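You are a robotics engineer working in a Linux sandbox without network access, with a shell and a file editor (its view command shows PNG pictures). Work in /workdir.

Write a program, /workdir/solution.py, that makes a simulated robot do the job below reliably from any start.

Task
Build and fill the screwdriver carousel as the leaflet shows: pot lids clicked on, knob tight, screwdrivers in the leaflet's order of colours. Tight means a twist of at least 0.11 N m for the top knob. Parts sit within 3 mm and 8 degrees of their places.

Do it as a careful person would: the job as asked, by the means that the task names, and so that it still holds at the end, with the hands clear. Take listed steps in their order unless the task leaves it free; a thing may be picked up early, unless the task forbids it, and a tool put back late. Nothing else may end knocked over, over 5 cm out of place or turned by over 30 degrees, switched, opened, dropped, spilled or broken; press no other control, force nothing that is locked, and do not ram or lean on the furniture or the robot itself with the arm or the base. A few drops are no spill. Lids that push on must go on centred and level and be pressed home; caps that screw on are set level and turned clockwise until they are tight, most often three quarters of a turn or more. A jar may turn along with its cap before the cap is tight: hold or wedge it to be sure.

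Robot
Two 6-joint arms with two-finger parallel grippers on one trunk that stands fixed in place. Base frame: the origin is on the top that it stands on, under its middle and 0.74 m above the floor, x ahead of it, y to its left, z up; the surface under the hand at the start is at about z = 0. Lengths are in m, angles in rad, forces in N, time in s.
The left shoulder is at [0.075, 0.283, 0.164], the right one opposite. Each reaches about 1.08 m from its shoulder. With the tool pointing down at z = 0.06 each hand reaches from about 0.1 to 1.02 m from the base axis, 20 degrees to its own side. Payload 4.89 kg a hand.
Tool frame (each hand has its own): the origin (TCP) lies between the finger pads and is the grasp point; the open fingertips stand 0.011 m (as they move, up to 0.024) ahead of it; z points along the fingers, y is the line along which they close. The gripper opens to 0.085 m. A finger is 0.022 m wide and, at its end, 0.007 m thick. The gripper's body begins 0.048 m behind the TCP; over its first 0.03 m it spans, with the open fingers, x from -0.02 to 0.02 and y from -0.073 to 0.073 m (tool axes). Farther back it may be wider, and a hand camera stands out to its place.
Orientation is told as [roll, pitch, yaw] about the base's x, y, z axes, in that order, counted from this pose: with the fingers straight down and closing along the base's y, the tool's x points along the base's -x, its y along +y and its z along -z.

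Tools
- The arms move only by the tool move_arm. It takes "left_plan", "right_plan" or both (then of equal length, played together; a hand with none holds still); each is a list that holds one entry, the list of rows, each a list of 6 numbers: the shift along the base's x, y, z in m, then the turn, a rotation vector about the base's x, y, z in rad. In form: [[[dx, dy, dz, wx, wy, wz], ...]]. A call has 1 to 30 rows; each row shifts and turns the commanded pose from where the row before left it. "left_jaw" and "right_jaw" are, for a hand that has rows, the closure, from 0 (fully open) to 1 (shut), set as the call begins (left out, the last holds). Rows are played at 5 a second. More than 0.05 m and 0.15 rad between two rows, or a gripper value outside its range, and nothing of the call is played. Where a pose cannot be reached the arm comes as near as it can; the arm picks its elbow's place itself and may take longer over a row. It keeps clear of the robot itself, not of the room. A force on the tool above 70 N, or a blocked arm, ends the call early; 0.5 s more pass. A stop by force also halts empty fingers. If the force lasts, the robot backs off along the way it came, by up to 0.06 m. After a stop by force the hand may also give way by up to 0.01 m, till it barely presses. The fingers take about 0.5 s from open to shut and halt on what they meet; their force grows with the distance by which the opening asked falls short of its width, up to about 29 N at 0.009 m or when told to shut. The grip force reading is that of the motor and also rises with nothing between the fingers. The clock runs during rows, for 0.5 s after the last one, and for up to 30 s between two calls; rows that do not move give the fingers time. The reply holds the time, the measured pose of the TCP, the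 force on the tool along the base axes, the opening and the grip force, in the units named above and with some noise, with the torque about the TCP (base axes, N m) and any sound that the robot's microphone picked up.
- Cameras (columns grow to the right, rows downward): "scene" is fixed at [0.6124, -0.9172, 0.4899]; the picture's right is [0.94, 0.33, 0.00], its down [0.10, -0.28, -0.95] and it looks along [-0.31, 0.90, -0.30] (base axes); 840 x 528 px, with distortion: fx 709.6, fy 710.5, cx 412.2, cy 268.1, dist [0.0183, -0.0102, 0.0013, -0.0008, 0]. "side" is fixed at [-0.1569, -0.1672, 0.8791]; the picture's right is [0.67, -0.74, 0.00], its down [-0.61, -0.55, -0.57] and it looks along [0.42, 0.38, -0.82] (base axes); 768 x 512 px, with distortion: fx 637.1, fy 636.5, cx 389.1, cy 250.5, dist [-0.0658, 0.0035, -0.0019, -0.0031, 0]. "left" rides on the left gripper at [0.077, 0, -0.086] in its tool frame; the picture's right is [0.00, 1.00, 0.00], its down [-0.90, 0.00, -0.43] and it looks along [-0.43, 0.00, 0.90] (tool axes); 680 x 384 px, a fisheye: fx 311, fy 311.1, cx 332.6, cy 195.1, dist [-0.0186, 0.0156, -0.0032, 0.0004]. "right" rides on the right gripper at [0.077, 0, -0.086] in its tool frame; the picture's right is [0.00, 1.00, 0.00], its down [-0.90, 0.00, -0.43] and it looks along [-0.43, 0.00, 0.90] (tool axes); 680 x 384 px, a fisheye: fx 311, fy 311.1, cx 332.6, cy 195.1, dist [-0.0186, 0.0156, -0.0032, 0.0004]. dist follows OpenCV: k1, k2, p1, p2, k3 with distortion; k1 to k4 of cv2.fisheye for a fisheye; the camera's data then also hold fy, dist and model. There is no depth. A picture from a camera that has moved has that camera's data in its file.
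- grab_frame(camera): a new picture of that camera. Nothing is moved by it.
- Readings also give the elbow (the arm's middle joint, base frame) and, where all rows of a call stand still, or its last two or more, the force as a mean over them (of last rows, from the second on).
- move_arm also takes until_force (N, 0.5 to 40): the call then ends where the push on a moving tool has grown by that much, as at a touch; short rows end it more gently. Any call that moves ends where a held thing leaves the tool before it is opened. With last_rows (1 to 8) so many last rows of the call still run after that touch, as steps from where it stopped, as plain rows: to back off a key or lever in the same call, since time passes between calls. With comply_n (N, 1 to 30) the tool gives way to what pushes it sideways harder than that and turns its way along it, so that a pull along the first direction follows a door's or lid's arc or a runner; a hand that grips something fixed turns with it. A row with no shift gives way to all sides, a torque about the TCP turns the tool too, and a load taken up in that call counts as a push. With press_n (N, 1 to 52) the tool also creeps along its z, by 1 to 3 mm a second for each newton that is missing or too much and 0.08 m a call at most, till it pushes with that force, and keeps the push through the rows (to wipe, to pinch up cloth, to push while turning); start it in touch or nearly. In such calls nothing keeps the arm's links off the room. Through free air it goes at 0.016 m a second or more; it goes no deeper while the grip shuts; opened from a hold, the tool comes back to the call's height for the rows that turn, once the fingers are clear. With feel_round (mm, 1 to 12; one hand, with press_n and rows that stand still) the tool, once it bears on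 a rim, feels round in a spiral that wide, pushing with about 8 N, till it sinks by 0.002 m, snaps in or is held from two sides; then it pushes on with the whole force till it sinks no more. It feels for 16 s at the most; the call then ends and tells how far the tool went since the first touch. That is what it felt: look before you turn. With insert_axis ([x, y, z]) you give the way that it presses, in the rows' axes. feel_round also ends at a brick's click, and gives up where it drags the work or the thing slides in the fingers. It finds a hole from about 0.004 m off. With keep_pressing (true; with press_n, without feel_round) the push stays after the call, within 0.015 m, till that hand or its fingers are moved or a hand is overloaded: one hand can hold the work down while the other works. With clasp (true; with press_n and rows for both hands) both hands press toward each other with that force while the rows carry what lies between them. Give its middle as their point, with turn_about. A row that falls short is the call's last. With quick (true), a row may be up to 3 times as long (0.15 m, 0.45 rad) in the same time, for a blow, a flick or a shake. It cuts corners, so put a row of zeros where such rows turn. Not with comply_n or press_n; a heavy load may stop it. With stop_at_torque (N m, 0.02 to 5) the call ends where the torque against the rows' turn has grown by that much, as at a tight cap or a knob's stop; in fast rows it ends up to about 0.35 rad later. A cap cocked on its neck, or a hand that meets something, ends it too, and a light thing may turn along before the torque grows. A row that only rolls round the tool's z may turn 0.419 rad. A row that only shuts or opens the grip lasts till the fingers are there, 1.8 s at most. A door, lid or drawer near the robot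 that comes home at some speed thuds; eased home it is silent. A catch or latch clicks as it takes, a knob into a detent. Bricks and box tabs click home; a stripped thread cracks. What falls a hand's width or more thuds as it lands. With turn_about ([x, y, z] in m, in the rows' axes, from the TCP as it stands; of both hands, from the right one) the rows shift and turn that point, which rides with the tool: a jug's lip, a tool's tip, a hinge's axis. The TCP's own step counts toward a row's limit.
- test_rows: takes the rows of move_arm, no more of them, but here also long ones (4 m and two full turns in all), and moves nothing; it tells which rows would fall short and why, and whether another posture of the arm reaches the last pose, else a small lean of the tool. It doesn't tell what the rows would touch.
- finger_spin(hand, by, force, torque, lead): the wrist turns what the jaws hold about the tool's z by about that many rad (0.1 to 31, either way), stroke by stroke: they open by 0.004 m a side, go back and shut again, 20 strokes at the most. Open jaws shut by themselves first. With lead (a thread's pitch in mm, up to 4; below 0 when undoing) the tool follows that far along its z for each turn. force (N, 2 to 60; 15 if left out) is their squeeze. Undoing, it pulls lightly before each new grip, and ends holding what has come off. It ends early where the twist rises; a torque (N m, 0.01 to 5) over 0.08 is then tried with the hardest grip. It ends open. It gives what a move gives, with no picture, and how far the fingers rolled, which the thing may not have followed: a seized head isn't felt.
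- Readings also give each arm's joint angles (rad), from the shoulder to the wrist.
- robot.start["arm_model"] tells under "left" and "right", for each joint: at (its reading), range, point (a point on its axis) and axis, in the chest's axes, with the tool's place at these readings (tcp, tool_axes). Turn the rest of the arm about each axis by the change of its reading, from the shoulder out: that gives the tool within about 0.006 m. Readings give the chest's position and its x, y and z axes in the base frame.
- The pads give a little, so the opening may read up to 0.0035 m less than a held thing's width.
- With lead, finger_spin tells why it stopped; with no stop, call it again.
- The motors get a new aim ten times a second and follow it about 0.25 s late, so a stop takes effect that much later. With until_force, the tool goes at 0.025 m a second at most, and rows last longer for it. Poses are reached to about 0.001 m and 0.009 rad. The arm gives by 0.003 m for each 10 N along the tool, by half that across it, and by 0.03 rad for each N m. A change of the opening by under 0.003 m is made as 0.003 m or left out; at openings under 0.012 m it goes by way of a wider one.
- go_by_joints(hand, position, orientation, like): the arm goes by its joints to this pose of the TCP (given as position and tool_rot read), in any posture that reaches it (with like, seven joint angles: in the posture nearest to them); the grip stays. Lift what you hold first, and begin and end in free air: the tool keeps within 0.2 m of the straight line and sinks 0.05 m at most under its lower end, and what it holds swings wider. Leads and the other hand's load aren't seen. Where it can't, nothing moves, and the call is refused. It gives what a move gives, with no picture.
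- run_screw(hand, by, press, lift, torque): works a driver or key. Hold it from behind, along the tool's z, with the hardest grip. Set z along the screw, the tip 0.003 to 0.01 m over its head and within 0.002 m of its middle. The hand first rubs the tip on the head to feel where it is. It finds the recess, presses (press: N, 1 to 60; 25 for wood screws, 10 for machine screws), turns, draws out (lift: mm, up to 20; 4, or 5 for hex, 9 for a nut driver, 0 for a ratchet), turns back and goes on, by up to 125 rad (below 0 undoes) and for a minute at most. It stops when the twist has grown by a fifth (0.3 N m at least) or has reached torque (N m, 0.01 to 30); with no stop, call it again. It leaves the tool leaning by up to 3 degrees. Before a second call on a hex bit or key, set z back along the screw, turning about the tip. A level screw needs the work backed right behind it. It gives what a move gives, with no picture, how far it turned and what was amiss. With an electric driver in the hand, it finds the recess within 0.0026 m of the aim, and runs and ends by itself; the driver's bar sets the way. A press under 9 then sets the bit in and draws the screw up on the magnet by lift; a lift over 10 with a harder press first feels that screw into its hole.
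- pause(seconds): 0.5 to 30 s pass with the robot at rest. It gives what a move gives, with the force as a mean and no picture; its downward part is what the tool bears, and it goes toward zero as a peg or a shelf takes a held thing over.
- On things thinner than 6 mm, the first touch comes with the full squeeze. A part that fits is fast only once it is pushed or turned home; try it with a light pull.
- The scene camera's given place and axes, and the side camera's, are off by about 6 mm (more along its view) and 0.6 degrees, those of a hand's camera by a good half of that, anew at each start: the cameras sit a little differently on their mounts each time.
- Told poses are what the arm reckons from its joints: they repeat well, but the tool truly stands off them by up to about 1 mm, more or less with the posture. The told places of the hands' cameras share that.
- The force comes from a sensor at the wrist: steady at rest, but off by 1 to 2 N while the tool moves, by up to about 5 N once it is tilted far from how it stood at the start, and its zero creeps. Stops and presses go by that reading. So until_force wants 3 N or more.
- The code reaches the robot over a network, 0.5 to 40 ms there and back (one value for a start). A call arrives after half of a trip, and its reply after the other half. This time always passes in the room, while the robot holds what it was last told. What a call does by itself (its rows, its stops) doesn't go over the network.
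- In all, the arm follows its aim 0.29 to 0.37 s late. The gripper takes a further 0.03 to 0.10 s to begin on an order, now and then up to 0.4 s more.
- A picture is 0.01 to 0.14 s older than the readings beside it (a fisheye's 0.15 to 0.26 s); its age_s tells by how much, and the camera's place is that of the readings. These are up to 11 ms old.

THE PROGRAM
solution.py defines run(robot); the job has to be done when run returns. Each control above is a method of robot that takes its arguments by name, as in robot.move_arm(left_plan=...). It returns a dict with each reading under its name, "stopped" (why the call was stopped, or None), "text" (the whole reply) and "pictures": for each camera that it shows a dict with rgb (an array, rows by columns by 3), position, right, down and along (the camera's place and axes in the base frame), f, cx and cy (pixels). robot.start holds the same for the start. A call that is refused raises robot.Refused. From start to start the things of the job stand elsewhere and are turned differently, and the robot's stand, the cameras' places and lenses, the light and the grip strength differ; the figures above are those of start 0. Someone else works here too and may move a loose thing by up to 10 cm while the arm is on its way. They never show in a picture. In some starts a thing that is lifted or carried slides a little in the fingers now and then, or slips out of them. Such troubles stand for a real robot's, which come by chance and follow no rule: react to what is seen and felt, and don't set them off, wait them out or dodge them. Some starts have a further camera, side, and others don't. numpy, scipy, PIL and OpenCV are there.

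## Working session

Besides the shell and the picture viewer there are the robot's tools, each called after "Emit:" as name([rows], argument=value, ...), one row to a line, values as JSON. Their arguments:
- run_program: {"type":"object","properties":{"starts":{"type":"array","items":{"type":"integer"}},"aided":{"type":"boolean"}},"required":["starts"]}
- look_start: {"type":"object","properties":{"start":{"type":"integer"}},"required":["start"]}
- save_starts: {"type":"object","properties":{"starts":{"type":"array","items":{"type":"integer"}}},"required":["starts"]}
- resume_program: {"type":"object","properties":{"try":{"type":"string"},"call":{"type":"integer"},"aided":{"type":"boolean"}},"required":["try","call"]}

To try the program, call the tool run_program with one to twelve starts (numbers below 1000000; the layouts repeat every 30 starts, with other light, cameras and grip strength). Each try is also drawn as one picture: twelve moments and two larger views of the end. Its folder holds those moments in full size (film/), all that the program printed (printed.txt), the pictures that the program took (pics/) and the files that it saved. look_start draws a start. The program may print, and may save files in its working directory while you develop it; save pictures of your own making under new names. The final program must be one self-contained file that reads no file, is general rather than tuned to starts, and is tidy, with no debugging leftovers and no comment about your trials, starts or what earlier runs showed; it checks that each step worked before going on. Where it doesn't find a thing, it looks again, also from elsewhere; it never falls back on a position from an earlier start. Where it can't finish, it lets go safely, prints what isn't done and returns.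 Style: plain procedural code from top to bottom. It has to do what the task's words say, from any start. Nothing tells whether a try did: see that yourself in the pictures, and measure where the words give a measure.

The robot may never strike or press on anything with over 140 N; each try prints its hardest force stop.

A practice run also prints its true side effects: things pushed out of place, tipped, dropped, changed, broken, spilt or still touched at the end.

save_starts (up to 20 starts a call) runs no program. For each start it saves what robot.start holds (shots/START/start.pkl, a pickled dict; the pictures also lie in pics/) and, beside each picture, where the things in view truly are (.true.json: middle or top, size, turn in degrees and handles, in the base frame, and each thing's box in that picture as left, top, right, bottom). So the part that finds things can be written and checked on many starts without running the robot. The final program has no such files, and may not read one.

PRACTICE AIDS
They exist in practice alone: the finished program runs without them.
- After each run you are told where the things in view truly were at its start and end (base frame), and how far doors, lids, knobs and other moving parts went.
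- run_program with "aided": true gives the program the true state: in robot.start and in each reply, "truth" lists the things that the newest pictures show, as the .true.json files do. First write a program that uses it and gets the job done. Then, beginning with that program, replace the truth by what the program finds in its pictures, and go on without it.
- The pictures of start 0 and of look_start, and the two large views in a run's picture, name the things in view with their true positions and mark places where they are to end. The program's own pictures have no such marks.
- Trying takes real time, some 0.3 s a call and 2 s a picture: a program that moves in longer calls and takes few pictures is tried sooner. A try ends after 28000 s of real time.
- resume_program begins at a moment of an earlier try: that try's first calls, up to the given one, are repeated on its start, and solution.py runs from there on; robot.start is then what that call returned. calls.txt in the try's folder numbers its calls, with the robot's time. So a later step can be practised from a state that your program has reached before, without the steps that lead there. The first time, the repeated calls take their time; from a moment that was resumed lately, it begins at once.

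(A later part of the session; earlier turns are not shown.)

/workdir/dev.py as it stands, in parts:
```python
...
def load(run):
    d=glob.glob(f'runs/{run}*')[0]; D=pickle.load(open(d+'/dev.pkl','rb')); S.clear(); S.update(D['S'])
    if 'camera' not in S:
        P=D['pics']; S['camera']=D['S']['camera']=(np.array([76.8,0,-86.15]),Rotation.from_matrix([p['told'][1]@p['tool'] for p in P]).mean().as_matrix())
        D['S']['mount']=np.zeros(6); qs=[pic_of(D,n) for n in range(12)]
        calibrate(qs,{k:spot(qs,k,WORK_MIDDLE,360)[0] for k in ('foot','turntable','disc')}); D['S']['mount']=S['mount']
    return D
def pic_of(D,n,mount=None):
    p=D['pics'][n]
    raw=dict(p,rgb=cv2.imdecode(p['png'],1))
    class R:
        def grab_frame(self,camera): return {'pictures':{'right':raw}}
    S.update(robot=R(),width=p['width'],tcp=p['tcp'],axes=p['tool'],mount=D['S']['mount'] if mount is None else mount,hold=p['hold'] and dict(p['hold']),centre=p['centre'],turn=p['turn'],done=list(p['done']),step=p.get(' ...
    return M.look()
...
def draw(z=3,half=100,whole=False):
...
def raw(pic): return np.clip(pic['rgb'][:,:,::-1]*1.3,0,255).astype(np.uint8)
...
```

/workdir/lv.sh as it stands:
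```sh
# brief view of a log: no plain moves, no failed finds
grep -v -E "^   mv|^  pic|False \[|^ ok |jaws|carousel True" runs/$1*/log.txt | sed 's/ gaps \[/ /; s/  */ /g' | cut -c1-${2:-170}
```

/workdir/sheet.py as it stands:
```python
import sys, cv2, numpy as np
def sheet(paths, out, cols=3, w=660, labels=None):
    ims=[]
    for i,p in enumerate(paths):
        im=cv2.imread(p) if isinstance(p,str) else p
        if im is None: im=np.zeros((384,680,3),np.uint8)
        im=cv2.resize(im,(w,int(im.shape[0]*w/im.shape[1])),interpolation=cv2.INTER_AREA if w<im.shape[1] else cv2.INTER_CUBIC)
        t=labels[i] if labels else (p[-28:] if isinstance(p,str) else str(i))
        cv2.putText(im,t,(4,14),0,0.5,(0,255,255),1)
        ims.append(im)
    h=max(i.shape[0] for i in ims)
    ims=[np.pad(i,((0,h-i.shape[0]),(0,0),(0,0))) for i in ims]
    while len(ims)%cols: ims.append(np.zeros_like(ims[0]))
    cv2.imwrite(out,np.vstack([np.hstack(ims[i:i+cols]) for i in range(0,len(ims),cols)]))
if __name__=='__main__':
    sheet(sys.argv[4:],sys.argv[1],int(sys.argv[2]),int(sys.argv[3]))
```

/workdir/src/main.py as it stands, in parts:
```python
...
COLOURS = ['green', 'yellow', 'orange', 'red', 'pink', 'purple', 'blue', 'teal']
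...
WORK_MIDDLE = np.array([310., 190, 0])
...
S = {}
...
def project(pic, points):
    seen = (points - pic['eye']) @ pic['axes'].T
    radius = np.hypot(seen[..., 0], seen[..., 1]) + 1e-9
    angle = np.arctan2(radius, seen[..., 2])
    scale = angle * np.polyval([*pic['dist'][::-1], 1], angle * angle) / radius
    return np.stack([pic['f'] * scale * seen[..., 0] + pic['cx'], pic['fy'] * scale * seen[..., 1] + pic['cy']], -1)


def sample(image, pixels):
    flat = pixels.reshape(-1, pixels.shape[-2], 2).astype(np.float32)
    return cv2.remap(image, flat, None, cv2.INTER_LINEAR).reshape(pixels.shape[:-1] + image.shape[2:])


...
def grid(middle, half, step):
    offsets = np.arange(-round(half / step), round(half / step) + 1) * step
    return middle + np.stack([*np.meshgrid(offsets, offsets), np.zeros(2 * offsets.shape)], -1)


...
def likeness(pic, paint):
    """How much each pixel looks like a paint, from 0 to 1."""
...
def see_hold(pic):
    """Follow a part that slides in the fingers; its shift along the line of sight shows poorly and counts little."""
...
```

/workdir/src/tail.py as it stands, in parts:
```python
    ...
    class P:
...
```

Emit:
run_program(starts=[3,4,5,6,7,8,9,10,22], aided=true)

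```text
start 3: the program ran to its end; ended at 1338 s after 629 calls; force stops 0; side effects: car driver blue is still touched; picture: runs/017_start3/film.png
truly, at the start (base frame, m): carousel foot middle [0.272, 0.12, 0.066], turned -88.0 degrees; thrust bearing middle [0.251, -0.039, 0.005], turned -1.0 degrees; lower turntable middle [0.448, 0.076, 0.013], turned -3.0 degrees; screw pot middle [0.156, -0.07, 0.012], turned 125.0 degrees; screw pot middle [0.321, 0.234, 0.012], turned -175.0 degrees; screw pot middle [0.314, -0.016, 0.012], turned -33.0 degrees; column middle [0.511, -0.03, 0.025], turned 29.0 degrees; holder disc middle [0.352, 0.342, 0.01], turned 177.0 degrees; red screwdriver middle [0.242, 0.309, 0.06], turned -90.0 degrees; orange screwdriver middle [0.198, 0.267, 0.06], turned -90.0 degrees; yellow screwdriver middle [0.241, 0.225, 0.06], turned -90.0 degrees; green screwdriver middle [0.198, 0.351, 0.06], turned -90.0 degrees; teal screwdriver middle [0.242, 0.351, 0.06], turned -90.0 degrees; blue screwdriver middle [0.198, 0.309, 0.06], turned -90.0 degrees; purple screwdriver middle [0.242, 0.267, 0.06], turned -90.0 degrees; pink screwdriver middle [0.197, 0.225, 0.06], turned -90.0 degrees
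truly, at the end (base frame, m): carousel foot middle [0.272, 0.12, 0.066], turned -91.0 degrees; thrust bearing middle [0.272, 0.12, 0.017], turned 77.0 degrees; lower turntable middle [0.272, 0.121, 0.034], turned 13.0 degrees; screw pot middle [0.23, 0.133, 0.037], turned 77.0 degrees; screw pot middle [0.281, 0.078, 0.037], turned -104.0 degrees; screw pot middle [0.304, 0.15, 0.037], turned 142.0 degrees; column middle [0.272, 0.12, 0.072], turned 148.0 degrees; holder disc middle [0.272, 0.12, 0.106], turned -172.0 degrees; red screwdriver middle [0.278, 0.076, 0.12], turned -22.0 degrees; orange screwdriver middle [0.245, 0.085, 0.12], turned -75.0 degrees; yellow screwdriver middle [0.227, 0.115, 0.12], turned -105.0 degrees; green screwdriver middle [0.236, 0.148, 0.12], turned 144.0 degrees; teal screwdriver middle [0.242, 0.351, 0.06], turned -90.0 degrees; blue screwdriver middle [0.299, 0.158, 0.209], turned 101.0 degrees; purple screwdriver middle [0.316, 0.127, 0.12], turned 67.0 degrees; pink screwdriver middle [0.308, 0.093, 0.12], turned 23.0 degrees
Not done: blue, teal (it did not go into its seat).

start 4: the program ran to its end; ended at 1134 s after 537 calls; force stops 0; side effects: car driver green is still touched; picture: runs/017_start4/film.png
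truly, at the start (base frame, m): carousel foot middle [0.221, 0.009, 0.066], turned 2.0 degrees; thrust bearing middle [0.3, 0.314, 0.005], turned -117.0 degrees; lower turntable middle [0.43, 0.092, 0.013], turned -88.0 degrees; screw pot middle [0.384, 0.2, 0.012], turned 145.0 degrees; screw pot middle [0.149, 0.191, 0.012], turned -136.0 degrees; screw pot middle [0.294, 0.167, 0.012], turned -76.0 degrees; column middle [0.224, 0.138, 0.025], turned 0.0 degrees; holder disc middle [0.428, 0.367, 0.01], turned -8.0 degrees; red screwdriver middle [0.219, 0.326, 0.06], turned -110.0 degrees; orange screwdriver middle [0.163, 0.302, 0.06], turned -110.0 degrees; yellow screwdriver middle [0.191, 0.247, 0.06], turned -110.0 degrees; green screwdriver middle [0.192, 0.381, 0.06], turned -110.0 degrees; teal screwdriver middle [0.233, 0.366, 0.06], turned -110.0 degrees; blue screwdriver middle [0.178, 0.341, 0.06], turned -110.0 degrees; purple screwdriver middle [0.205, 0.287, 0.06], turned -110.0 degrees; pink screwdriver middle [0.149, 0.262, 0.06], turned -110.0 degrees
truly, at the end (base frame, m): carousel foot middle [0.221, 0.009, 0.066], turned 2.0 degrees; thrust bearing middle [0.222, 0.009, 0.017], turned -151.0 degrees; lower turntable middle [0.221, 0.009, 0.034], turned -101.0 degrees; screw pot middle [0.236, -0.031, 0.037], turned -136.0 degrees; screw pot middle [0.178, 0.017, 0.037], turned 126.0 degrees; screw pot middle [0.249, 0.042, 0.037], turned 77.0 degrees; column middle [0.221, 0.009, 0.072], turned -15.0 degrees; holder disc middle [0.222, 0.009, 0.106], turned -13.0 degrees; red screwdriver middle [0.219, 0.326, 0.06], turned -110.0 degrees; orange screwdriver middle [0.163, 0.302, 0.06], turned -110.0 degrees; yellow screwdriver middle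 [0.191, 0.247, 0.06], turned -110.0 degrees; green screwdriver middle [0.197, 0.048, 0.208], turned -15.0 degrees; teal screwdriver middle [0.233, 0.366, 0.06], turned -110.0 degrees; blue screwdriver middle [0.178, 0.341, 0.06], turned -110.0 degrees; purple screwdriver middle [0.205, 0.287, 0.06], turned -110.0 degrees; pink screwdriver middle [0.149, 0.262, 0.06], turned -110.0 degrees
Not done: green, yellow, orange, red, pink, purple, blue, teal (it did not go into its seat).

start 5: the program ran to its end; ended at 1233 s after 587 calls; force stops 0; side effects: car driver red is still touched; picture: runs/017_start5/film.png
truly, at the start (base frame, m): carousel foot middle [0.28, 0.111, 0.066], turned -84.0 degrees; thrust bearing middle [0.306, 0.421, 0.005], turned -22.0 degrees; lower turntable middle [0.45, 0.096, 0.013], turned -89.0 degrees; screw pot middle [0.127, 0.119, 0.012], turned 102.0 degrees; screw pot middle [0.206, -0.031, 0.012], turned 151.0 degrees; screw pot middle [0.38, -0.045, 0.012], turned -76.0 degrees; column middle [0.457, -0.003, 0.025], turned -106.0 degrees; holder disc middle [0.437, 0.277, 0.01], turned 105.0 degrees; red screwdriver middle [0.276, 0.317, 0.06], turned -80.0 degrees; orange screwdriver middle [0.24, 0.268, 0.06], turned -80.0 degrees; yellow screwdriver middle [0.291, 0.234, 0.06], turned -80.0 degrees; green screwdriver middle [0.226, 0.35, 0.06], turned -80.0 degrees; teal screwdriver middle [0.269, 0.358, 0.06], turned -80.0 degrees; blue screwdriver middle [0.233, 0.309, 0.06], turned -80.0 degrees; purple screwdriver middle [0.283, 0.275, 0.06], turned -80.0 degrees; pink screwdriver middle [0.247, 0.226, 0.06], turned -80.0 degrees
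truly, at the end (base frame, m): carousel foot middle [0.28, 0.111, 0.066], turned -84.0 degrees; thrust bearing middle [0.279, 0.111, 0.017], turned -116.0 degrees; lower turntable middle [0.28, 0.111, 0.034], turned -72.0 degrees; screw pot middle [0.239, 0.098, 0.037], turned 14.0 degrees; screw pot middle [0.312, 0.082, 0.037], turned -159.0 degrees; screw pot middle [0.289, 0.154, 0.037], turned -160.0 degrees; column middle [0.279, 0.111, 0.072], turned 32.0 degrees; holder disc middle [0.279, 0.111, 0.106], turned 110.0 degrees; red screwdriver middle [0.295, 0.069, 0.208], turned -6.0 degrees; orange screwdriver middle [0.26, 0.071, 0.119], turned -49.0 degrees; yellow screwdriver middle [0.237, 0.096, 0.119], turned -81.0 degrees; green screwdriver middle [0.238, 0.13, 0.119], turned -177.0 degrees; teal screwdriver middle [0.269, 0.358, 0.06], turned -80.0 degrees; blue screwdriver middle [0.233, 0.309, 0.06], turned -80.0 degrees; purple screwdriver middle [0.283, 0.275, 0.06], turned -80.0 degrees; pink screwdriver middle [0.247, 0.226, 0.06], turned -80.0 degrees
Not done: red, pink, purple, blue, teal (it did not go into its seat).

start 6: the program ran to its end; ended at 316 s after 188 calls; force stops 0; side effects: none; picture: runs/017_start6/film.png
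truly, at the start (base frame, m): carousel foot middle [0.28, 0.115, 0.066], turned -90.0 degrees; thrust bearing middle [0.044, 0.144, 0.005], turned -22.0 degrees; lower turntable middle [0.453, 0.07, 0.013], turned -92.0 degrees; screw pot middle [0.145, 0.096, 0.012], turned 105.0 degrees; screw pot middle [0.211, -0.051, 0.012], turned 152.0 degrees; screw pot middle [0.342, -0.008, 0.012], turned 2.0 degrees; column middle [0.541, -0.081, 0.025], turned -126.0 degrees; holder disc middle [0.416, 0.364, 0.01], turned -56.0 degrees; red screwdriver middle [0.277, 0.367, 0.06], turned -89.0 degrees; orange screwdriver middle [0.234, 0.324, 0.06], turned -89.0 degrees; yellow screwdriver middle [0.278, 0.283, 0.06], turned -89.0 degrees; green screwdriver middle [0.233, 0.408, 0.06], turned -89.0 degrees; teal screwdriver middle [0.277, 0.409, 0.06], turned -89.0 degrees; blue screwdriver middle [0.233, 0.366, 0.06], turned -89.0 degrees; purple screwdriver middle [0.278, 0.325, 0.06], turned -89.0 degrees; pink screwdriver middle [0.234, 0.282, 0.06], turned -89.0 degrees
truly, at the end (base frame, m): carousel foot middle [0.28, 0.115, 0.066], turned -90.0 degrees; thrust bearing middle [0.28, 0.115, 0.017], turned -148.0 degrees; lower turntable middle [0.28, 0.115, 0.034], turned -77.0 degrees; screw pot middle [0.145, 0.096, 0.012], turned 105.0 degrees; screw pot middle [0.211, -0.051, 0.012], turned 152.0 degrees; screw pot middle [0.342, -0.008, 0.012], turned 2.0 degrees; column middle [0.541, -0.081, 0.025], turned -126.0 degrees; holder disc middle [0.416, 0.364, 0.01], turned -56.0 degrees; red screwdriver middle [0.277, 0.367, 0.06], turned -89.0 degrees; orange screwdriver middle [0.234, 0.324, 0.06], turned -89.0 degrees; yellow screwdriver middle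 [0.278, 0.283, 0.06], turned -89.0 degrees; green screwdriver middle [0.233, 0.408, 0.06], turned -89.0 degrees; teal screwdriver middle [0.277, 0.409, 0.06], turned -89.0 degrees; blue screwdriver middle [0.233, 0.366, 0.06], turned -89.0 degrees; purple screwdriver middle [0.278, 0.325, 0.06], turned -89.0 degrees; pink screwdriver middle [0.234, 0.282, 0.06], turned -89.0 degrees
Not done: pot, pot, pot, lid, lid, lid, column, disc, knob, green, yellow, orange, red, pink, purple, blue, teal (it was not found).

start 7: the program ran to its end; ended at 1137 s after 547 calls; force stops 0; side effects: car driver green is still touched; picture: runs/017_start7/film.png
truly, at the start (base frame, m): carousel foot middle [0.28, 0.115, 0.066], turned -90.0 degrees; thrust bearing middle [0.344, 0.221, 0.005], turned 87.0 degrees; lower turntable middle [0.439, 0.064, 0.013], turned -92.0 degrees; screw pot middle [0.086, 0.089, 0.012], turned -120.0 degrees; screw pot middle [0.118, 0.208, 0.012], turned -93.0 degrees; screw pot middle [0.263, -0.034, 0.012], turned 150.0 degrees; column middle [0.411, 0.249, 0.025], turned -90.0 degrees; holder disc middle [0.367, 0.42, 0.01], turned -32.0 degrees; red screwdriver middle [0.238, 0.355, 0.06], turned -83.0 degrees; orange screwdriver middle [0.2, 0.307, 0.06], turned -83.0 degrees; yellow screwdriver middle [0.249, 0.271, 0.06], turned -83.0 degrees; green screwdriver middle [0.189, 0.391, 0.06], turned -83.0 degrees; teal screwdriver middle [0.233, 0.396, 0.06], turned -83.0 degrees; blue screwdriver middle [0.195, 0.349, 0.06], turned -83.0 degrees; purple screwdriver middle [0.243, 0.313, 0.06], turned -83.0 degrees; pink screwdriver middle [0.205, 0.266, 0.06], turned -83.0 degrees
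truly, at the end (base frame, m): carousel foot middle [0.28, 0.115, 0.066], turned -90.0 degrees; thrust bearing middle [0.28, 0.115, 0.017], turned 102.0 degrees; lower turntable middle [0.28, 0.115, 0.034], turned -93.0 degrees; screw pot middle [0.236, 0.117, 0.037], turned 79.0 degrees; screw pot middle [0.299, 0.076, 0.037], turned -64.0 degrees; screw pot middle [0.304, 0.152, 0.037], turned 2.0 degrees; column middle [0.28, 0.115, 0.072], turned -84.0 degrees; holder disc middle [0.28, 0.115, 0.106], turned -25.0 degrees; red screwdriver middle [0.238, 0.355, 0.06], turned -83.0 degrees; orange screwdriver middle [0.2, 0.307, 0.06], turned -83.0 degrees; yellow screwdriver middle [0.249, 0.271, 0.06], turned -83.0 degrees; green screwdriver middle [0.231, 0.137, 0.207], turned 133.0 degrees; teal screwdriver middle [0.233, 0.396, 0.06], turned -83.0 degrees; blue screwdriver middle [0.195, 0.349, 0.06], turned -83.0 degrees; purple screwdriver middle [0.243, 0.313, 0.06], turned -83.0 degrees; pink screwdriver middle [0.205, 0.266, 0.06], turned -83.0 degrees
Not done: green, yellow, orange, red, pink, purple, blue, teal (it did not go into its seat).

start 8: the program ran to its end; ended at 1543 s after 786 calls; force stops 0; side effects: car driver teal is still touched; picture: runs/017_start8/film.png
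truly, at the start (base frame, m): carousel foot middle [0.28, 0.115, 0.066], turned -90.0 degrees; thrust bearing middle [0.077, 0.117, 0.005], turned 54.0 degrees; lower turntable middle [0.438, 0.078, 0.013], turned -91.0 degrees; screw pot middle [0.144, -0.011, 0.012], turned 53.0 degrees; screw pot middle [0.214, -0.03, 0.012], turned 114.0 degrees; screw pot middle [0.126, 0.177, 0.012], turned 102.0 degrees; column middle [0.336, 0.002, 0.025], turned 32.0 degrees; holder disc middle [0.419, 0.33, 0.01], turned 31.0 degrees; red screwdriver middle [0.275, 0.303, 0.06], turned -90.0 degrees; orange screwdriver middle [0.231, 0.261, 0.06], turned -90.0 degrees; yellow screwdriver middle [0.275, 0.219, 0.06], turned -90.0 degrees; green screwdriver middle [0.231, 0.345, 0.06], turned -90.0 degrees; teal screwdriver middle [0.275, 0.345, 0.06], turned -90.0 degrees; blue screwdriver middle [0.231, 0.303, 0.06], turned -90.0 degrees; purple screwdriver middle [0.275, 0.261, 0.06], turned -90.0 degrees; pink screwdriver middle [0.231, 0.219, 0.06], turned -90.0 degrees
truly, at the end (base frame, m): carousel foot middle [0.28, 0.115, 0.066], turned -90.0 degrees; thrust bearing middle [0.28, 0.115, 0.017], turned -37.0 degrees; lower turntable middle [0.28, 0.115, 0.034], turned -20.0 degrees; screw pot middle [0.323, 0.122, 0.037], turned -158.0 degrees; screw pot middle [0.251, 0.148, 0.037], turned 3.0 degrees; screw pot middle [0.265, 0.074, 0.037], turned 81.0 degrees; column middle [0.28, 0.115, 0.072], turned 167.0 degrees; holder disc middle [0.28, 0.115, 0.106], turned 27.0 degrees; red screwdriver middle [0.266, 0.072, 0.12], turned -46.0 degrees; orange screwdriver middle [0.24, 0.094, 0.12], turned -95.0 degrees; yellow screwdriver middle [0.237, 0.128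, 0.12], turned -125.0 degrees; green screwdriver middle [0.259, 0.154, 0.12], turned 138.0 degrees; teal screwdriver middle [0.293, 0.157, 0.208], turned -154.0 degrees; blue screwdriver middle [0.32, 0.135, 0.12], turned 100.0 degrees; purple screwdriver middle [0.323, 0.101, 0.12], turned 47.0 degrees; pink screwdriver middle [0.3, 0.075, 0.12], turned -5.0 degrees
Not done: teal (it did not go into its seat).

start 9: the program ran to its end; ended at 546 s after 298 calls; force stops 0; side effects: none; picture: runs/017_start9/film.png
truly, at the start (base frame, m): carousel foot middle [0.28, 0.115, 0.066], turned -90.0 degrees; thrust bearing middle [0.429, -0.059, 0.005], turned 171.0 degrees; lower turntable middle [0.443, 0.059, 0.013], turned -81.0 degrees; screw pot middle [0.133, 0.115, 0.012], turned -17.0 degrees; screw pot middle [0.169, 0.035, 0.012], turned -119.0 degrees; screw pot middle [0.416, 0.261, 0.012], turned -166.0 degrees; column middle [0.49, -0.05, 0.025], turned -102.0 degrees; holder disc middle [0.362, 0.395, 0.01], turned -104.0 degrees; red screwdriver middle [0.238, 0.355, 0.06], turned -96.0 degrees; orange screwdriver middle [0.19, 0.318, 0.06], turned -96.0 degrees; yellow screwdriver middle [0.229, 0.271, 0.06], turned -96.0 degrees; green screwdriver middle [0.199, 0.401, 0.06], turned -96.0 degrees; teal screwdriver middle [0.243, 0.396, 0.06], turned -96.0 degrees; blue screwdriver middle [0.195, 0.359, 0.06], turned -96.0 degrees; purple screwdriver middle [0.234, 0.313, 0.06], turned -96.0 degrees; pink screwdriver middle [0.186, 0.276, 0.06], turned -96.0 degrees
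truly, at the end (base frame, m): carousel foot middle [0.28, 0.115, 0.066], turned -90.0 degrees; thrust bearing middle [0.28, 0.115, 0.017], turned 40.0 degrees; lower turntable middle [0.28, 0.115, 0.034], turned -55.0 degrees; screw pot middle [0.276, 0.158, 0.037], turned -151.0 degrees; screw pot middle [0.32, 0.096, 0.037], turned -6.0 degrees; screw pot middle [0.244, 0.089, 0.037], turned -160.0 degrees; column middle [0.49, -0.05, 0.025], turned -102.0 degrees; holder disc middle [0.362, 0.395, 0.01], turned -104.0 degrees; red screwdriver middle [0.238, 0.355, 0.06], turned -96.0 degrees; orange screwdriver middle [0.19, 0.318, 0.06], turned -96.0 degrees; yellow screwdriver middle [0.229, 0.271, 0.06], turned -96.0 degrees; green screwdriver middle [0.199, 0.401, 0.06], turned -96.0 degrees; teal screwdriver middle [0.243, 0.396, 0.06], turned -96.0 degrees; blue screwdriver middle [0.195, 0.359, 0.06], turned -96.0 degrees; purple screwdriver middle [0.234, 0.313, 0.06], turned -96.0 degrees; pink screwdriver middle [0.186, 0.276, 0.06], turned -96.0 degrees
Not done: lid, lid, column, disc, knob, green, yellow, orange, red, pink, purple, blue, teal (it was not found).

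start 10: the program ran to its end; ended at 1108 s after 543 calls; force stops 0; side effects: car driver green is still touched; picture: runs/017_start10/film.png
truly, at the start (base frame, m): carousel foot middle [0.269, 0.127, 0.066], turned -88.0 degrees; thrust bearing middle [0.058, 0.288, 0.005], turned 21.0 degrees; lower turntable middle [0.455, 0.078, 0.013], turned -99.0 degrees; screw pot middle [0.158, 0.212, 0.012], turned -169.0 degrees; screw pot middle [0.153, 0.08, 0.012], turned -142.0 degrees; screw pot middle [0.236, -0.02, 0.012], turned 35.0 degrees; column middle [0.499, -0.064, 0.025], turned -90.0 degrees; holder disc middle [0.427, 0.357, 0.01], turned -61.0 degrees; red screwdriver middle [0.294, 0.334, 0.06], turned -91.0 degrees; orange screwdriver middle [0.249, 0.293, 0.06], turned -91.0 degrees; yellow screwdriver middle [0.293, 0.25, 0.06], turned -91.0 degrees; green screwdriver middle [0.25, 0.377, 0.06], turned -91.0 degrees; teal screwdriver middle [0.294, 0.376, 0.06], turned -91.0 degrees; blue screwdriver middle [0.25, 0.335, 0.06], turned -91.0 degrees; purple screwdriver middle [0.293, 0.292, 0.06], turned -91.0 degrees; pink screwdriver middle [0.249, 0.251, 0.06], turned -91.0 degrees
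truly, at the end (base frame, m): carousel foot middle [0.269, 0.126, 0.066], turned -88.0 degrees; lower turntable middle [0.269, 0.126, 0.034], turned -87.0 degrees; screw pot middle [0.288, 0.166, 0.037], turned 22.0 degrees; screw pot middle [0.225, 0.123, 0.037], turned 137.0 degrees; screw pot middle [0.293, 0.09, 0.037], turned 101.0 degrees; column middle [0.268, 0.126, 0.072], turned 56.0 degrees; holder disc middle [0.269, 0.127, 0.106], turned -53.0 degrees; red screwdriver middle [0.294, 0.334, 0.06], turned -91.0 degrees; orange screwdriver middle [0.249, 0.293, 0.06], turned -91.0 degrees; yellow screwdriver middle [0.293, 0.25, 0.06], turned -91.0 degrees; green screwdriver middle [0.237, 0.168, 0.208], turned 150.0 degrees; teal screwdriver middle [0.294, 0.376, 0.06], turned -91.0 degrees; blue screwdriver middle [0.25, 0.335, 0.06], turned -91.0 degrees; purple screwdriver middle [0.293, 0.292, 0.06], turned -91.0 degrees; pink screwdriver middle [0.249, 0.251, 0.06], turned -91.0 degrees; pot lid middle [0.225, 0.123, 0.05], turned -42.0 degrees
Not done: green, yellow, orange, red, pink, purple, blue, teal (it did not go into its seat).

start 22: the program ran to its end; ended at 1286 s after 625 calls; force stops 0; side effects: none; picture: runs/017_start22/film.png
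truly, at the start (base frame, m): carousel foot middle [0.284, 0.201, 0.066], turned -88.0 degrees; thrust bearing middle [0.477, 0.359, 0.005], turned 172.0 degrees; lower turntable middle [0.448, 0.164, 0.013], turned -83.0 degrees; screw pot middle [0.093, 0.225, 0.012], turned -13.0 degrees; screw pot middle [0.054, 0.13, 0.012], turned -167.0 degrees; screw pot middle [0.328, 0.059, 0.012], turned -137.0 degrees; column middle [0.474, 0.04, 0.025], turned -76.0 degrees; holder disc middle [0.378, 0.511, 0.01], turned -92.0 degrees; red screwdriver middle [0.26, 0.452, 0.06], turned -82.0 degrees; orange screwdriver middle [0.222, 0.405, 0.06], turned -82.0 degrees; yellow screwdriver middle [0.271, 0.369, 0.06], turned -82.0 degrees; green screwdriver middle [0.211, 0.488, 0.06], turned -82.0 degrees; teal screwdriver middle [0.255, 0.494, 0.06], turned -82.0 degrees; blue screwdriver middle [0.216, 0.447, 0.06], turned -82.0 degrees; purple screwdriver middle [0.266, 0.411, 0.06], turned -82.0 degrees; pink screwdriver middle [0.228, 0.363, 0.06], turned -82.0 degrees
truly, at the end (base frame, m): carousel foot middle [0.284, 0.201, 0.066], turned -89.0 degrees; thrust bearing middle [0.284, 0.201, 0.017], turned 171.0 degrees; lower turntable middle [0.284, 0.201, 0.034], turned -77.0 degrees; screw pot middle [0.242, 0.191, 0.037], turned -53.0 degrees; screw pot middle [0.297, 0.243, 0.037], turned -67.0 degrees; screw pot middle [0.314, 0.168, 0.037], turned 85.0 degrees; column middle [0.284, 0.201, 0.072], turned 81.0 degrees; holder disc middle [0.284, 0.201, 0.106], turned -99.0 degrees; red screwdriver middle [0.277, 0.157, 0.12], turned -35.0 degrees; orange screwdriver middle [0.248, 0.174, 0.12], turned -63.0 degrees; yellow screwdriver middle [0.239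, 0.207, 0.12], turned -123.0 degrees; green screwdriver middle [0.257, 0.237, 0.12], turned 152.0 degrees; teal screwdriver middle [0.291, 0.245, 0.12], turned -157.0 degrees; blue screwdriver middle [0.32, 0.228, 0.12], turned 110.0 degrees; purple screwdriver middle [0.328, 0.194, 0.12], turned 63.0 degrees; pink screwdriver middle [0.31, 0.165, 0.12], turned 12.0 degrees
```

```bash
cd /workdir; for s in 3 4 5 6 7 8 9 10 22; do echo "--- $s $(tail -1 runs/017_start$s/log.txt | grep -o 't [0-9.]* real.*')"; awk '/== STEP/{k=$3} /^!!/{print k": "$0}' runs/017_start$s/log.txt | sed 's/RuntimeError//' | cut -c1-100 | uniq -c; done; sed -n '/STEP green/,$p' runs/017_start4/log.txt | grep -E "hold|touch|measure green|plan" | head -14 | cut -c1-160
```

```text
--- 3 t 1337.5 real 1370
     12 blue: !! put  it did not go into its seat
--- 4 t 1133.5 real 1131
      1 turntable: !! pick  it was not at its place
     12 green: !! put  it did not go into its seat
--- 5 t 1232.8 real 1213
      1 pot: !! pick  stopped in row 8 (right hand): the held thing left the tool; the commanded pose is now
      1 pot: !! pick  something was moved
      1 pot: !! pick  stopped in row 7 (right hand): the held thing left the tool; the commanded pose is now
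      1 pot: !! pick  something was moved
     12 red: !! put  it did not go into its seat
--- 6 t 315.5 real 297
      1 pot: !! search LookupError it was not found
      1 pot: !! pick LookupError it was not found
--- 7 t 1137.3 real 1099
      1 pot: !! pick  it was not at its place
     12 green: !! put  it did not go into its seat
--- 8 t 1542.7 real 1686
      1 turntable: !! pick  it was not at its place
      1 knob: !! pick  it was not at its place
     12 teal: !! put  it did not go into its seat
--- 9 t 545.8 real 501
      1 turntable: !! pick  stopped in row 7 (right hand): the held thing left the tool; the commanded pose 
      1 lid: !! search LookupError it was not found
      1 lid: !! pick LookupError it was not found
--- 10 t 1108.1 real 1155
      1 bearing: !! pick  it was not at its place
     12 green: !! put  it did not go into its seat
--- 22 t 1286.3 real 1290
      1 knob: !! pick  it was not at its place
  plan [190. 376.   6.] (205, 0) gaps [(10, [176, 340, 8, 114]), (10, [60, 420, 78, 240])] vague 159 spare 27
  measure green [191.5 379.    6. ] -> [1. 1. 0.] share 0.67 ERR [ 0.5 -1. ] z0 6 tilt 0 yaw -110.0
  plan [200.3  48.9  66. ] (-60, 0) gaps [(25, [221, 9, 14, 142]), (38, [221, 9, 5, 132])] vague 100 spare 291
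  hold ([3.8, 0.1, -5.2], 0.36) [   1.7    0.  -108.8] HELD [-2.  -0.2  3.4] tilt 0
  hold ([-1.1, -0.1, 1.1], 0.28) [   1.7    0.  -108.8] HELD [-2.2  0.5  2.8] tilt 0
  plan [200.3  48.3  66. ] (-60, 0) gaps [(28, [222, 9, 14, 142]), (40, [222, 9, 5, 132])] vague 103 spare 289
  hold ([2.3, 0.1, -3.2], 0.34) [   1.7    0.  -108.8] HELD [-1.6  0.1  3.3] tilt 0
  hold ([2.3, -0.4, -3.4], 0.31) [   1.7    0.  -108.8] HELD [-1.8  0.   3.4] tilt 0
  plan [200.3  48.1  66. ] (-60, 0) gaps [(28, [222, 9, 14, 142]), (41, [222, 9, 5, 132])] vague 103 spare 289
  hold ([3.2, 0.2, -4.4], 0.33) [   1.7    0.  -108.8] HELD [-1.2  0.2  2.6] tilt 1
  hold ([-0.4, -0., 0.1], 0.27) [   1.7    0.  -108.8] HELD [-1.  -0.   2.7] tilt 1
  plan [199.6  48.   66. ] (-60, 0) gaps [(28, [222, 9, 14, 142]), (41, [222, 9, 5, 132])] vague 103 spare 289
  hold ([3.7, 0.3, -5.2], 0.34) [   1.7    0.  -108.8] HELD [-1.6 -0.3  2.6] tilt 1
  hold ([0.1, -0.1, -0.7], 0.23) [   1.7    0.  -108.8] HELD [-1.4  0.3  2.5] tilt 1
```

```bash
cd /workdir && cat > t4.py <<'E'
from dev import *
ims=[];L=[]
for run in ('017_start4','017_start8','017_start22'):
    D=load(run); ns=[p['n'] for p in D['pics'] if p['hold'] and p['step'] in COLOURS]
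    for n in (ns[:2]+ns[6:8] if run[-1]!='4' else ns[:4]):
        q=pic_of(D,n); see_hold(q); im=cv2.resize(raw(q)[135:275,295:375],None,fx=3,fy=3,interpolation=cv2.INTER_CUBIC)
        im=draw(3,whole=True)[135*3:285*3,293*3:373*3]; ims.append(im); L.append('%d t%d'%(n,S['hold']['tilt']))
sheet(ims,'v/a.png',6,240,L)
E
python3 t4.py; grep -E "find|calib" runs/017_start6/log.txt | head -24 | grep -E "calib|pot|column"; sed -n '/STEP pot/,$p' runs/017_start6/log.txt | grep -E "find|measure|plan" | cut -c1-110; echo;  grep -E "find" runs/017_start9/log.txt | grep lid | cut -c1-100
```

```text
  calib [ 2.8 -3.3 -1.5] [29. 14. 30.] (array([280. , 115.3,   0. ]), np.float64(0.16637692326521278))
  find column True [541. -80.   0.] 0.37 12
  find pot False None 0.02 12
  find pot False None 0.02 12
  find pot False None 0.02 12
  find column False [541. -80.   0.] 0.00 1
  find pot False None 0.01 8
  find pot False None 0.00 8
  find pot False None 0.00 8

  find lid True [157.  191.5   0. ] 0.99 12
  find lid True [179.5 -26.    0. ] 0.98 12
  find lid True [262. -20.   0.] 0.94 12
  find lid False [262. -20.   0.] 0.00 1
  find lid False [262. -20.   0.] 0.00 1
  find lid False [157.  191.5   0. ] 0.00 1
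  find lid False [179.5 -26.    0. ] 0.03 1
  find lid False [245.3  91.9  45. ] 0.34 1
  find lid False [262. -20.   0.] 0.02 1
  find lid False None 0.01 3
  find lid False None 0.09 8
  find lid False None 0.11 8
  find lid False None 0.06 8
```

View /workdir/v/a.png

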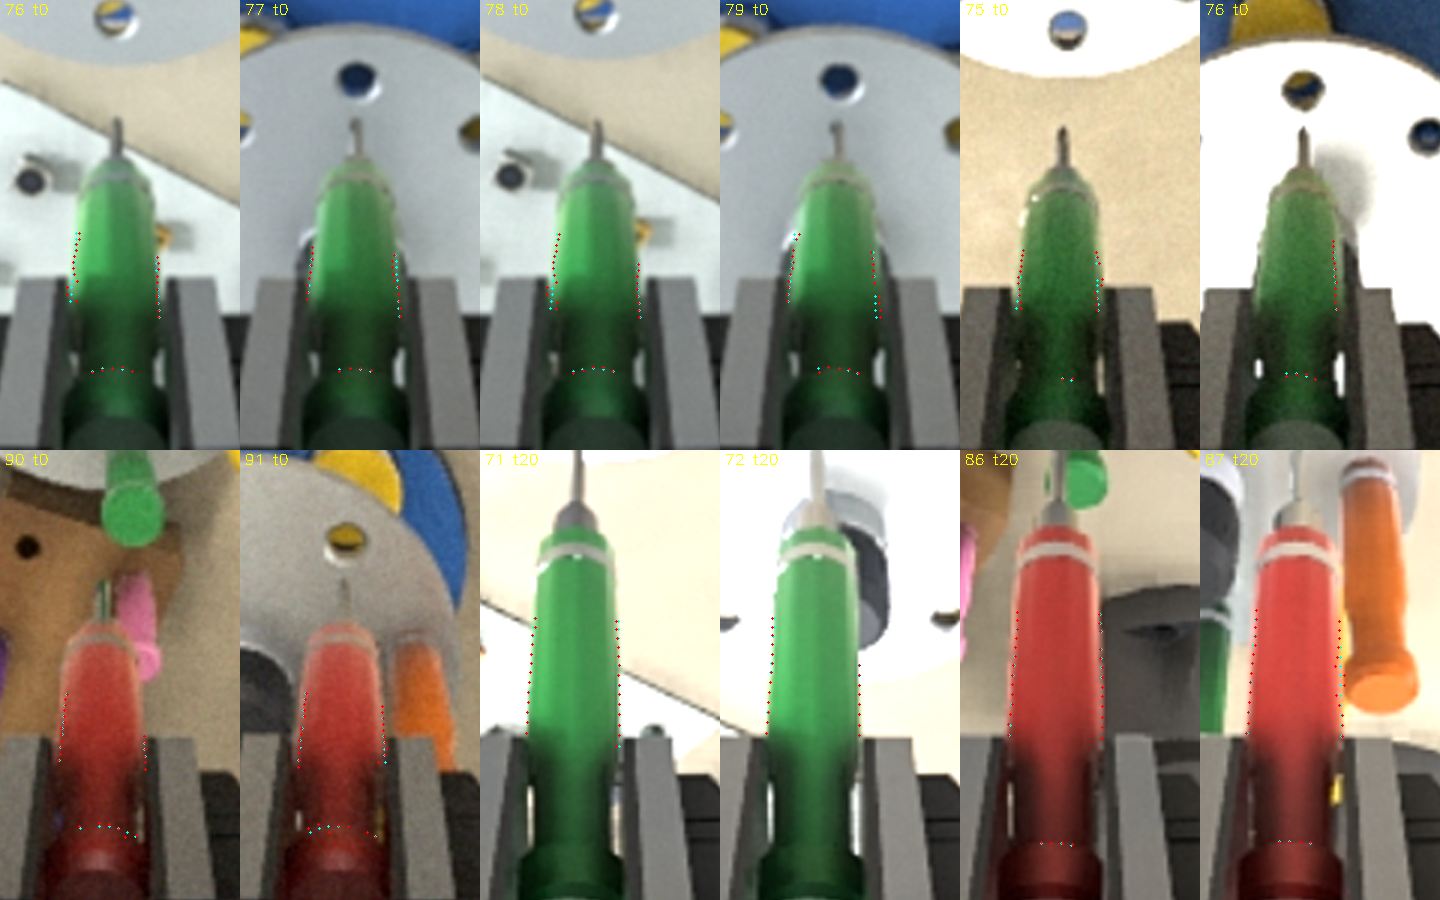

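```bash
cd /workdir && sed -n '/STEP lid/,$p' runs/017_start9/log.txt | grep -v -E "^   mv|jaws|carousel|find lid False" | cut -c1-130 | tr '\n' ';' | sed 's/  */ /g' | cut -c1-2300; cat > t4.py <<'E'
from dev import *
D=load('017_start6'); print(S['table'])
ims=[raw(pic_of(D,n)) for n in (1,2)]
q=pic_of(D,2); ims.append(np.uint8(255*np.dstack([likeness(q,'grey'),likeness(q,'bare'),likeness(q,'dark')])))
D=load('017_start9'); print(S['table'],len(D['pics']))
n0=len(D['pics'])-27
ims+=[raw(pic_of(D,n)) for n in (n0-2,n0-1,n0)]
sheet(ims,'v/a.png',3,520)
E
python3 t4.py
```

```text
== STEP lid t 338.0 call 170; plan [157. 191.5 0. ] (70, 0) gaps [(23, [186, 274, 8, 114]), (32, [280, 115, 68, 29])] vague 139 spare 224; pic 38; find yellow False [230.5 271. 6. ] 0.32 1; find red False [241. 355. 6.] 0.00 1; find purple False [235. 313. 6.] 0.00 1; find blue False [194.5 359.5 6. ] 0.00 1; find knob False [104.5 44.5 0. ] 0.18 1; pic 39; measure lid [157. 193. 0.] -> [-0.3 -1.5 0. ] share 0.76 ; ok pick; plan [319.6 94.7 45. ] (155, 0) gaps [(8, [320, 95, 14, 49]), (19, [280, 115, 5, 132])] vague 48 spare 263; pic 40; measure turntable [280.5 114.8 21. ] -> [0. 0.5 0. ] share 0.96 ERR [0.5 0.4] z0 21 tilt 0 yaw -57.0; hold ([-0., 0.1, 0.1], 0.79) [ -0.4 0. -26.8] ; pic 41; hold ([-0.3, -0., 0.5], 0.76) [ -0.4 0. -26.8] ; measure turntable [280.5 115.4 21. ] -> [-0.5 0.1 0. ] share 0.89 ERR [-0. 0.5] z0 21 tilt 0 yaw -57.0; measure pot [319.3 95.7 25. ] -> [-0.3 -0.3 0. ] share 0.72 ERR [-0. 0.4] z0 25 tilt 0 yaw -9.0; touch 45.4 F [ 0.3 -0.4 3.1] ; ok put; pic 42; measure turntable [280. 115.5 21. ] -> [ 0.6 -0.2 0. ] share 0.84 ERR [0.6 0.3] z0 21 tilt 0 yaw -56.0; measure lid [320.2 96. 45. ] -> [-1.6 0.3 0. ] share 0.77 ; in_place True 0.70; plan [320.2 96. 45. ] (155, 0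) gaps [(5, [320, 96, 14, 49]), (22, [281, 115, 5, 132])] vague 53 spare 262; * [heard: snap] ; ok press_lid;== STEP lid t 402.2 call 206; plan [179.5 -26. 0. ] (55, 10) gaps [(38, [262, -20, 15, 9]), (43, [0, 0, 66, 110])] vague 27 spare 449; pic 43; pic 44; measure lid [179.5 -24.5 0. ] -> [ 0.2 -1.2 0. ] share 0.76 ; ok pick; plan [277.5 159.2 45. ] (-85, 10) gaps [(8, [278, 159, 14, 49]), (21, [281, 115, 68, 29])] vague 152 spare 182; pic 45; measure turntable [280.6 115.3 21. ] -> [-0.5 -0.1 0. ] share 0.68 ERR [0.1 0.1] z0 21 tilt 0 yaw -55.0; hold ([0.6, -0., -0.4], 0.9) [ 1.8 0. -29.2] ; pic 46; hold ([0.6, -0., -0.3], 0.86) [ 1.8 0. -29.2] ; measure turntable [280.1 115.1 21. ] -> [-0.3 -1.3 0. ] share 0.79 ERR [-0.1 -1.1] z0 21 tilt 0 yaw -55.0; measure pot [275.3 157.6 25. ] -> [1.3 0.2 0. ] share 0.88 ERR [ 0.6 -1.1] z0 25 tilt 0 yaw -151.0; touch 45.2 F [-0.6 -0.8 4. ] ; ok put; pic 47; measure turntable [279.9 113.9 21. ] -> [0.5 0.6 0. ] share 0.71 ERR [ 0.4 -0.5] z0 21 tilt 0 yaw -55.0; measure lid [245.3 88. 45. ] -> [0.1 3.9 0. ] share 0.53 ; in_place Fa
[128.97 118.17 114.63]
[153.8  135.62 107.7 ] 77
```

View /workdir/v/a.png

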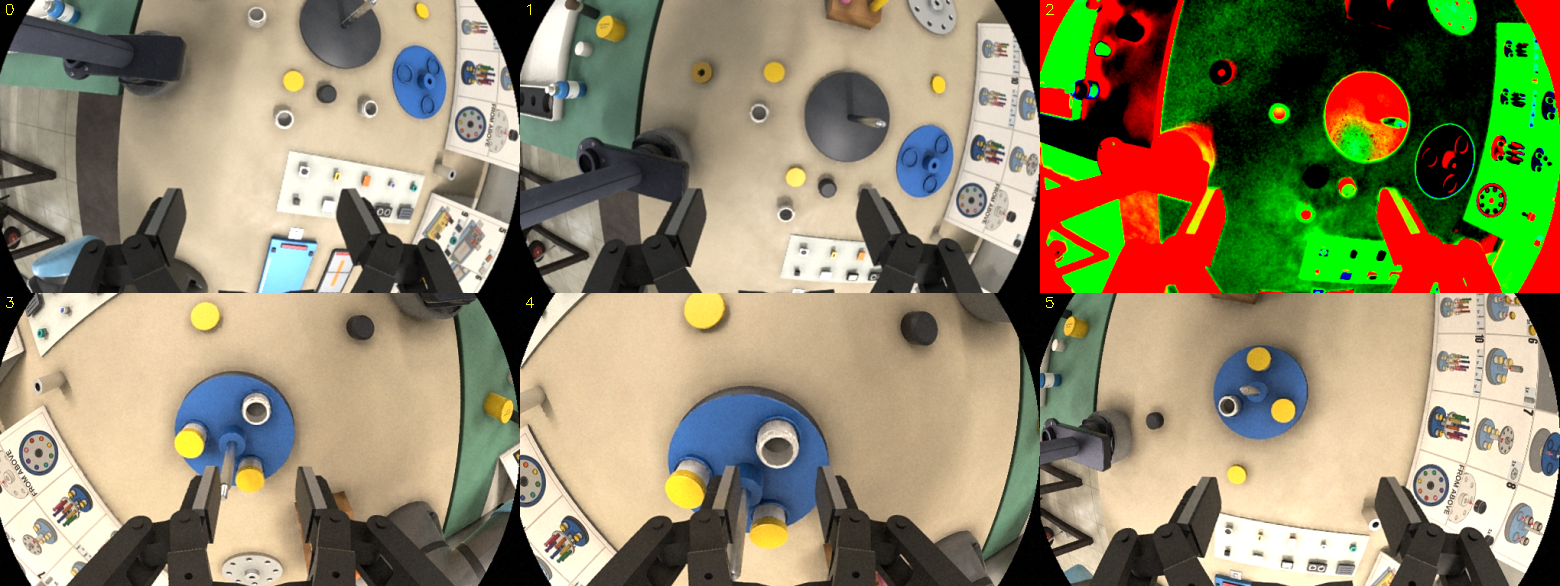

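```bash
cd /workdir && for r in 017_start5 017_start9; do grep -B5 -A22 "!! pick.*held thing" runs/$r/log.txt | grep -E "\* |measure (pot|turnt)|find (pot|turn).*True" | sed 's/  */ /g' | cut -c1-210; done; cat > t4.py <<'E'
from dev import *
import re
D=load('017_start5')
last=None
for p in D['pics']:
    if p['step']=='pot':
        s=sorted((round(t['centre'][0]*1e3),round(t['centre'][1]*1e3),t['tilt']) for t in p['truth'] if t['name']=='screw pot' and t['foot_top_z'][0]<.005)
        if s!=last: print(p['n'],s)
        last=s
# table colour from each of the first pictures
def mode(q):
    image=cv2.GaussianBlur(q['rgb'].astype(np.float32),(0,0),.7); px=project(q,grid(WORK_MIDDLE,230,10))
    c=sample(image,px)[sample(q['clear'],px)>.99]+1
    al=np.ptp(np.log(c/c[::20,None]),axis=2)<.09; k=al.sum(1).argmax(); t=np.median(c[al[k]],0); return '%.2f %.2f %3.0f (%.2f)'%(t[0]/t[1],t[2]/t[1],t[1],al[k].mean())
for r in sorted(glob.glob('runs/017*')):
    D=load(r[5:]); t=S['table']; print(r[14:],'%.2f %.2f %3.0f'%(t[0]/t[1],t[2]/t[1],t[1]),'|',*[mode(pic_of(D,n)) for n in (0,2,8)])
E
python3 t4.py
```

```text
 * [] stopped in row 8 (right hand): the held thing left the tool; the commanded pose is now the measured one
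 measure turntable [279.9 110.9 21. ] -> [-0.1 -0. 0. ] share 0.91 ERR [-0.2 -0.1] z0 21 tilt 0 yaw -73.0
 measure pot [311.8 80.7 25. ] -> None share 0.29 
 find pot True [206.7 -46.1 0. ] 0.71 1
 measure pot [206.7 -44.6 0. ] -> [ 0. -0.1 0. ] share 0.77 ERR [-0.2 -0.6] z0 0 tilt 0 yaw 154.0
 * [] stopped in row 7 (right hand): the held thing left the tool; the commanded pose is now the measured one
 measure turntable [279.8 110.9 21. ] -> [ 0.3 -0.1 0. ] share 0.92 ERR [ 0.1 -0.2] z0 21 tilt 0 yaw -73.0
 measure pot [312.1 80.6 25. ] -> None share 0.37 
 find pot True [218.8 -52.1 0. ] 0.65 1
 measure pot [218.8 -53.6 0. ] -> [0.8 1.3 0. ] share 0.69 ERR [-0.4 -0.3] z0 0 tilt 0 yaw 134.0
 * [] stopped in row 7 (right hand): the held thing left the tool; the commanded pose is now the measured one
 measure turntable [280.6 114.8 21. ] -> None share 0.00 
 measure turntable [443.7 59.7 0. ] -> [-0.4 1.1 0. ] share 0.93 ERR [ 0.3 -0.2] z0 0 tilt 0 yaw -78.0
20 [(127, 119, 0), (206, -31, 0), (380, -45, 0)]
22 [(127, 119, 0), (207, -44, 0), (380, -45, 0)]
26 [(127, 119, 0), (220, -52, 0), (380, -45, 0)]
30 [(127, 119, 0), (380, -45, 0)]
35 [(127, 119, 0)]
40 []
10 1.11 0.80 155 | 1.11 0.80 155 (0.71) 1.11 0.80 147 (0.69) 1.11 0.80 151 (0.73)
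22 1.06 0.88 171 | 1.07 0.88 170 (0.72) 1.07 0.88 193 (0.72) 1.06 0.88 182 (0.73)
3 0.83 0.97 136 | 0.83 0.97 135 (0.66) 0.83 0.97 160 (0.69) 0.83 0.97 157 (0.74)
4 1.03 0.88 155 | 1.03 0.88 155 (0.62) 1.03 0.87 130 (0.71) 1.03 0.86 133 (0.64)
5 1.09 0.83 123 | 1.09 0.83 123 (0.67) 1.09 0.83 131 (0.66) 1.09 0.84 132 (0.64)
6 1.09 0.97 118 | 1.11 0.84 140 (0.68) 1.10 0.83 139 (0.73) 1.10 0.83 131 (0.72)
7 1.14 0.81 136 | 1.14 0.81 136 (0.66) 1.14 0.81 137 (0.75) 1.14 0.81 138 (0.74)
8 1.11 0.89 109 | 1.11 0.80 126 (0.68) 1.11 0.80 138 (0.66) 1.10 0.80 134 (0.69)
9 1.13 0.79 136 | 1.14 0.79 134 (0.66) 1.14 0.79 127 (0.76) 1.14 0.80 130 (0.74)
```

```bash
cd /workdir && cat > stat.py <<'E'
import sys,glob,re,collections
R=collections.defaultdict(list); T=collections.defaultdict(list); P=collections.defaultdict(list); H=collections.defaultdict(list)
for f in sorted(glob.glob('runs/%s*/log.txt'%sys.argv[1])):
    k=None;t=[]
    for l in open(f):
        w=l.split()
        if l.startswith('== STEP'): k=w[2] if w[2] in('bearing','turntable','pot','lid','column','disc','knob') else 'driver'; t=[]
        if l.startswith('  touch'): t.append(w[1])
        if l.startswith('  in_place'): P[k].append(float(w[2]))
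        if l.startswith(' ok put'):
            if len(t)>1: R[k].append(f[9:-8].replace('start','')+':'+'>'.join(t))
            T[k]+=map(float,t[-1:]); t=[]
for k in T: print(k,'n',len(T[k]),'seat %.1f..%.1f'%(min(T[k]),max(T[k])),'presence',sorted(P[k])[:6],'pecks',R[k])
E
mv stat.py sta.py; python3 sta.py 017; for f in runs/017*/log.txt; do awk '/STEP knob/,/STEP green/' $f | grep -E "rolled|w27" | awk '/rolled/{printf "%s ", $4} /mv/{for(i=1;i<=NF;i++) if($i=="Tz") printf "%s ", $(i+1)} END{print ""}' | grep -o "[0-9.]*,.*"; done
```

```text
bearing n 9 seat 11.5..13.0 presence [0.81, 0.81, 0.82, 0.82, 0.82, 0.82] pecks ['8:115.5>11.8']
turntable n 9 seat 20.7..21.3 presence [0.0, 0.94, 0.94, 0.94, 0.94, 0.95] pecks ['22:115.4>116.7>21.2']
pot n 24 seat 23.9..25.3 presence [0.0, 0.0, 0.0, 0.0, 0.0, 0.0] pecks []
lid n 24 seat 44.0..45.8 presence [0.0, 0.0, 0.0, 0.0, 0.0, 0.0] pecks []
column n 7 seat 46.7..47.5 presence [0.09, 0.14, 0.15, 0.16, 0.28, 0.33] pecks ['4:115.1>118.4>47.5']
disc n 7 seat 95.6..96.1 presence [0.58, 0.73, 0.77, 0.79, 0.8, 0.84] pecks []
knob n 7 seat 123.9..124.2 presence [1.0, 1.0, 1.0, 1.0, 1.0, 1.0] pecks ['10:130.4>131.3>123.9', '7:130.3>130.8>123.9']
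driver n 22 seat 64.1..65.8 presence [0.0, 0.17, 0.58, 0.91, 0.91, 0.92] pecks []
18.326, 15.708, 3.246, 0.14 0.17 0.12 0.14 0.18 0.21 
18.326, 15.708, 3.508, 0.19 0.19 
18.326, 15.708, 3.491, 0.21 0.22 
18.326, 15.708, 3.491, 0.16 0.21 
18.326, 15.708, 3.264, 0.12 0.11 0.13 0.1 0.16 0.15 
18.326, 15.708, 3.508, 
18.326, 15.708, 3.63, 0.11 0.16 0.18 
```

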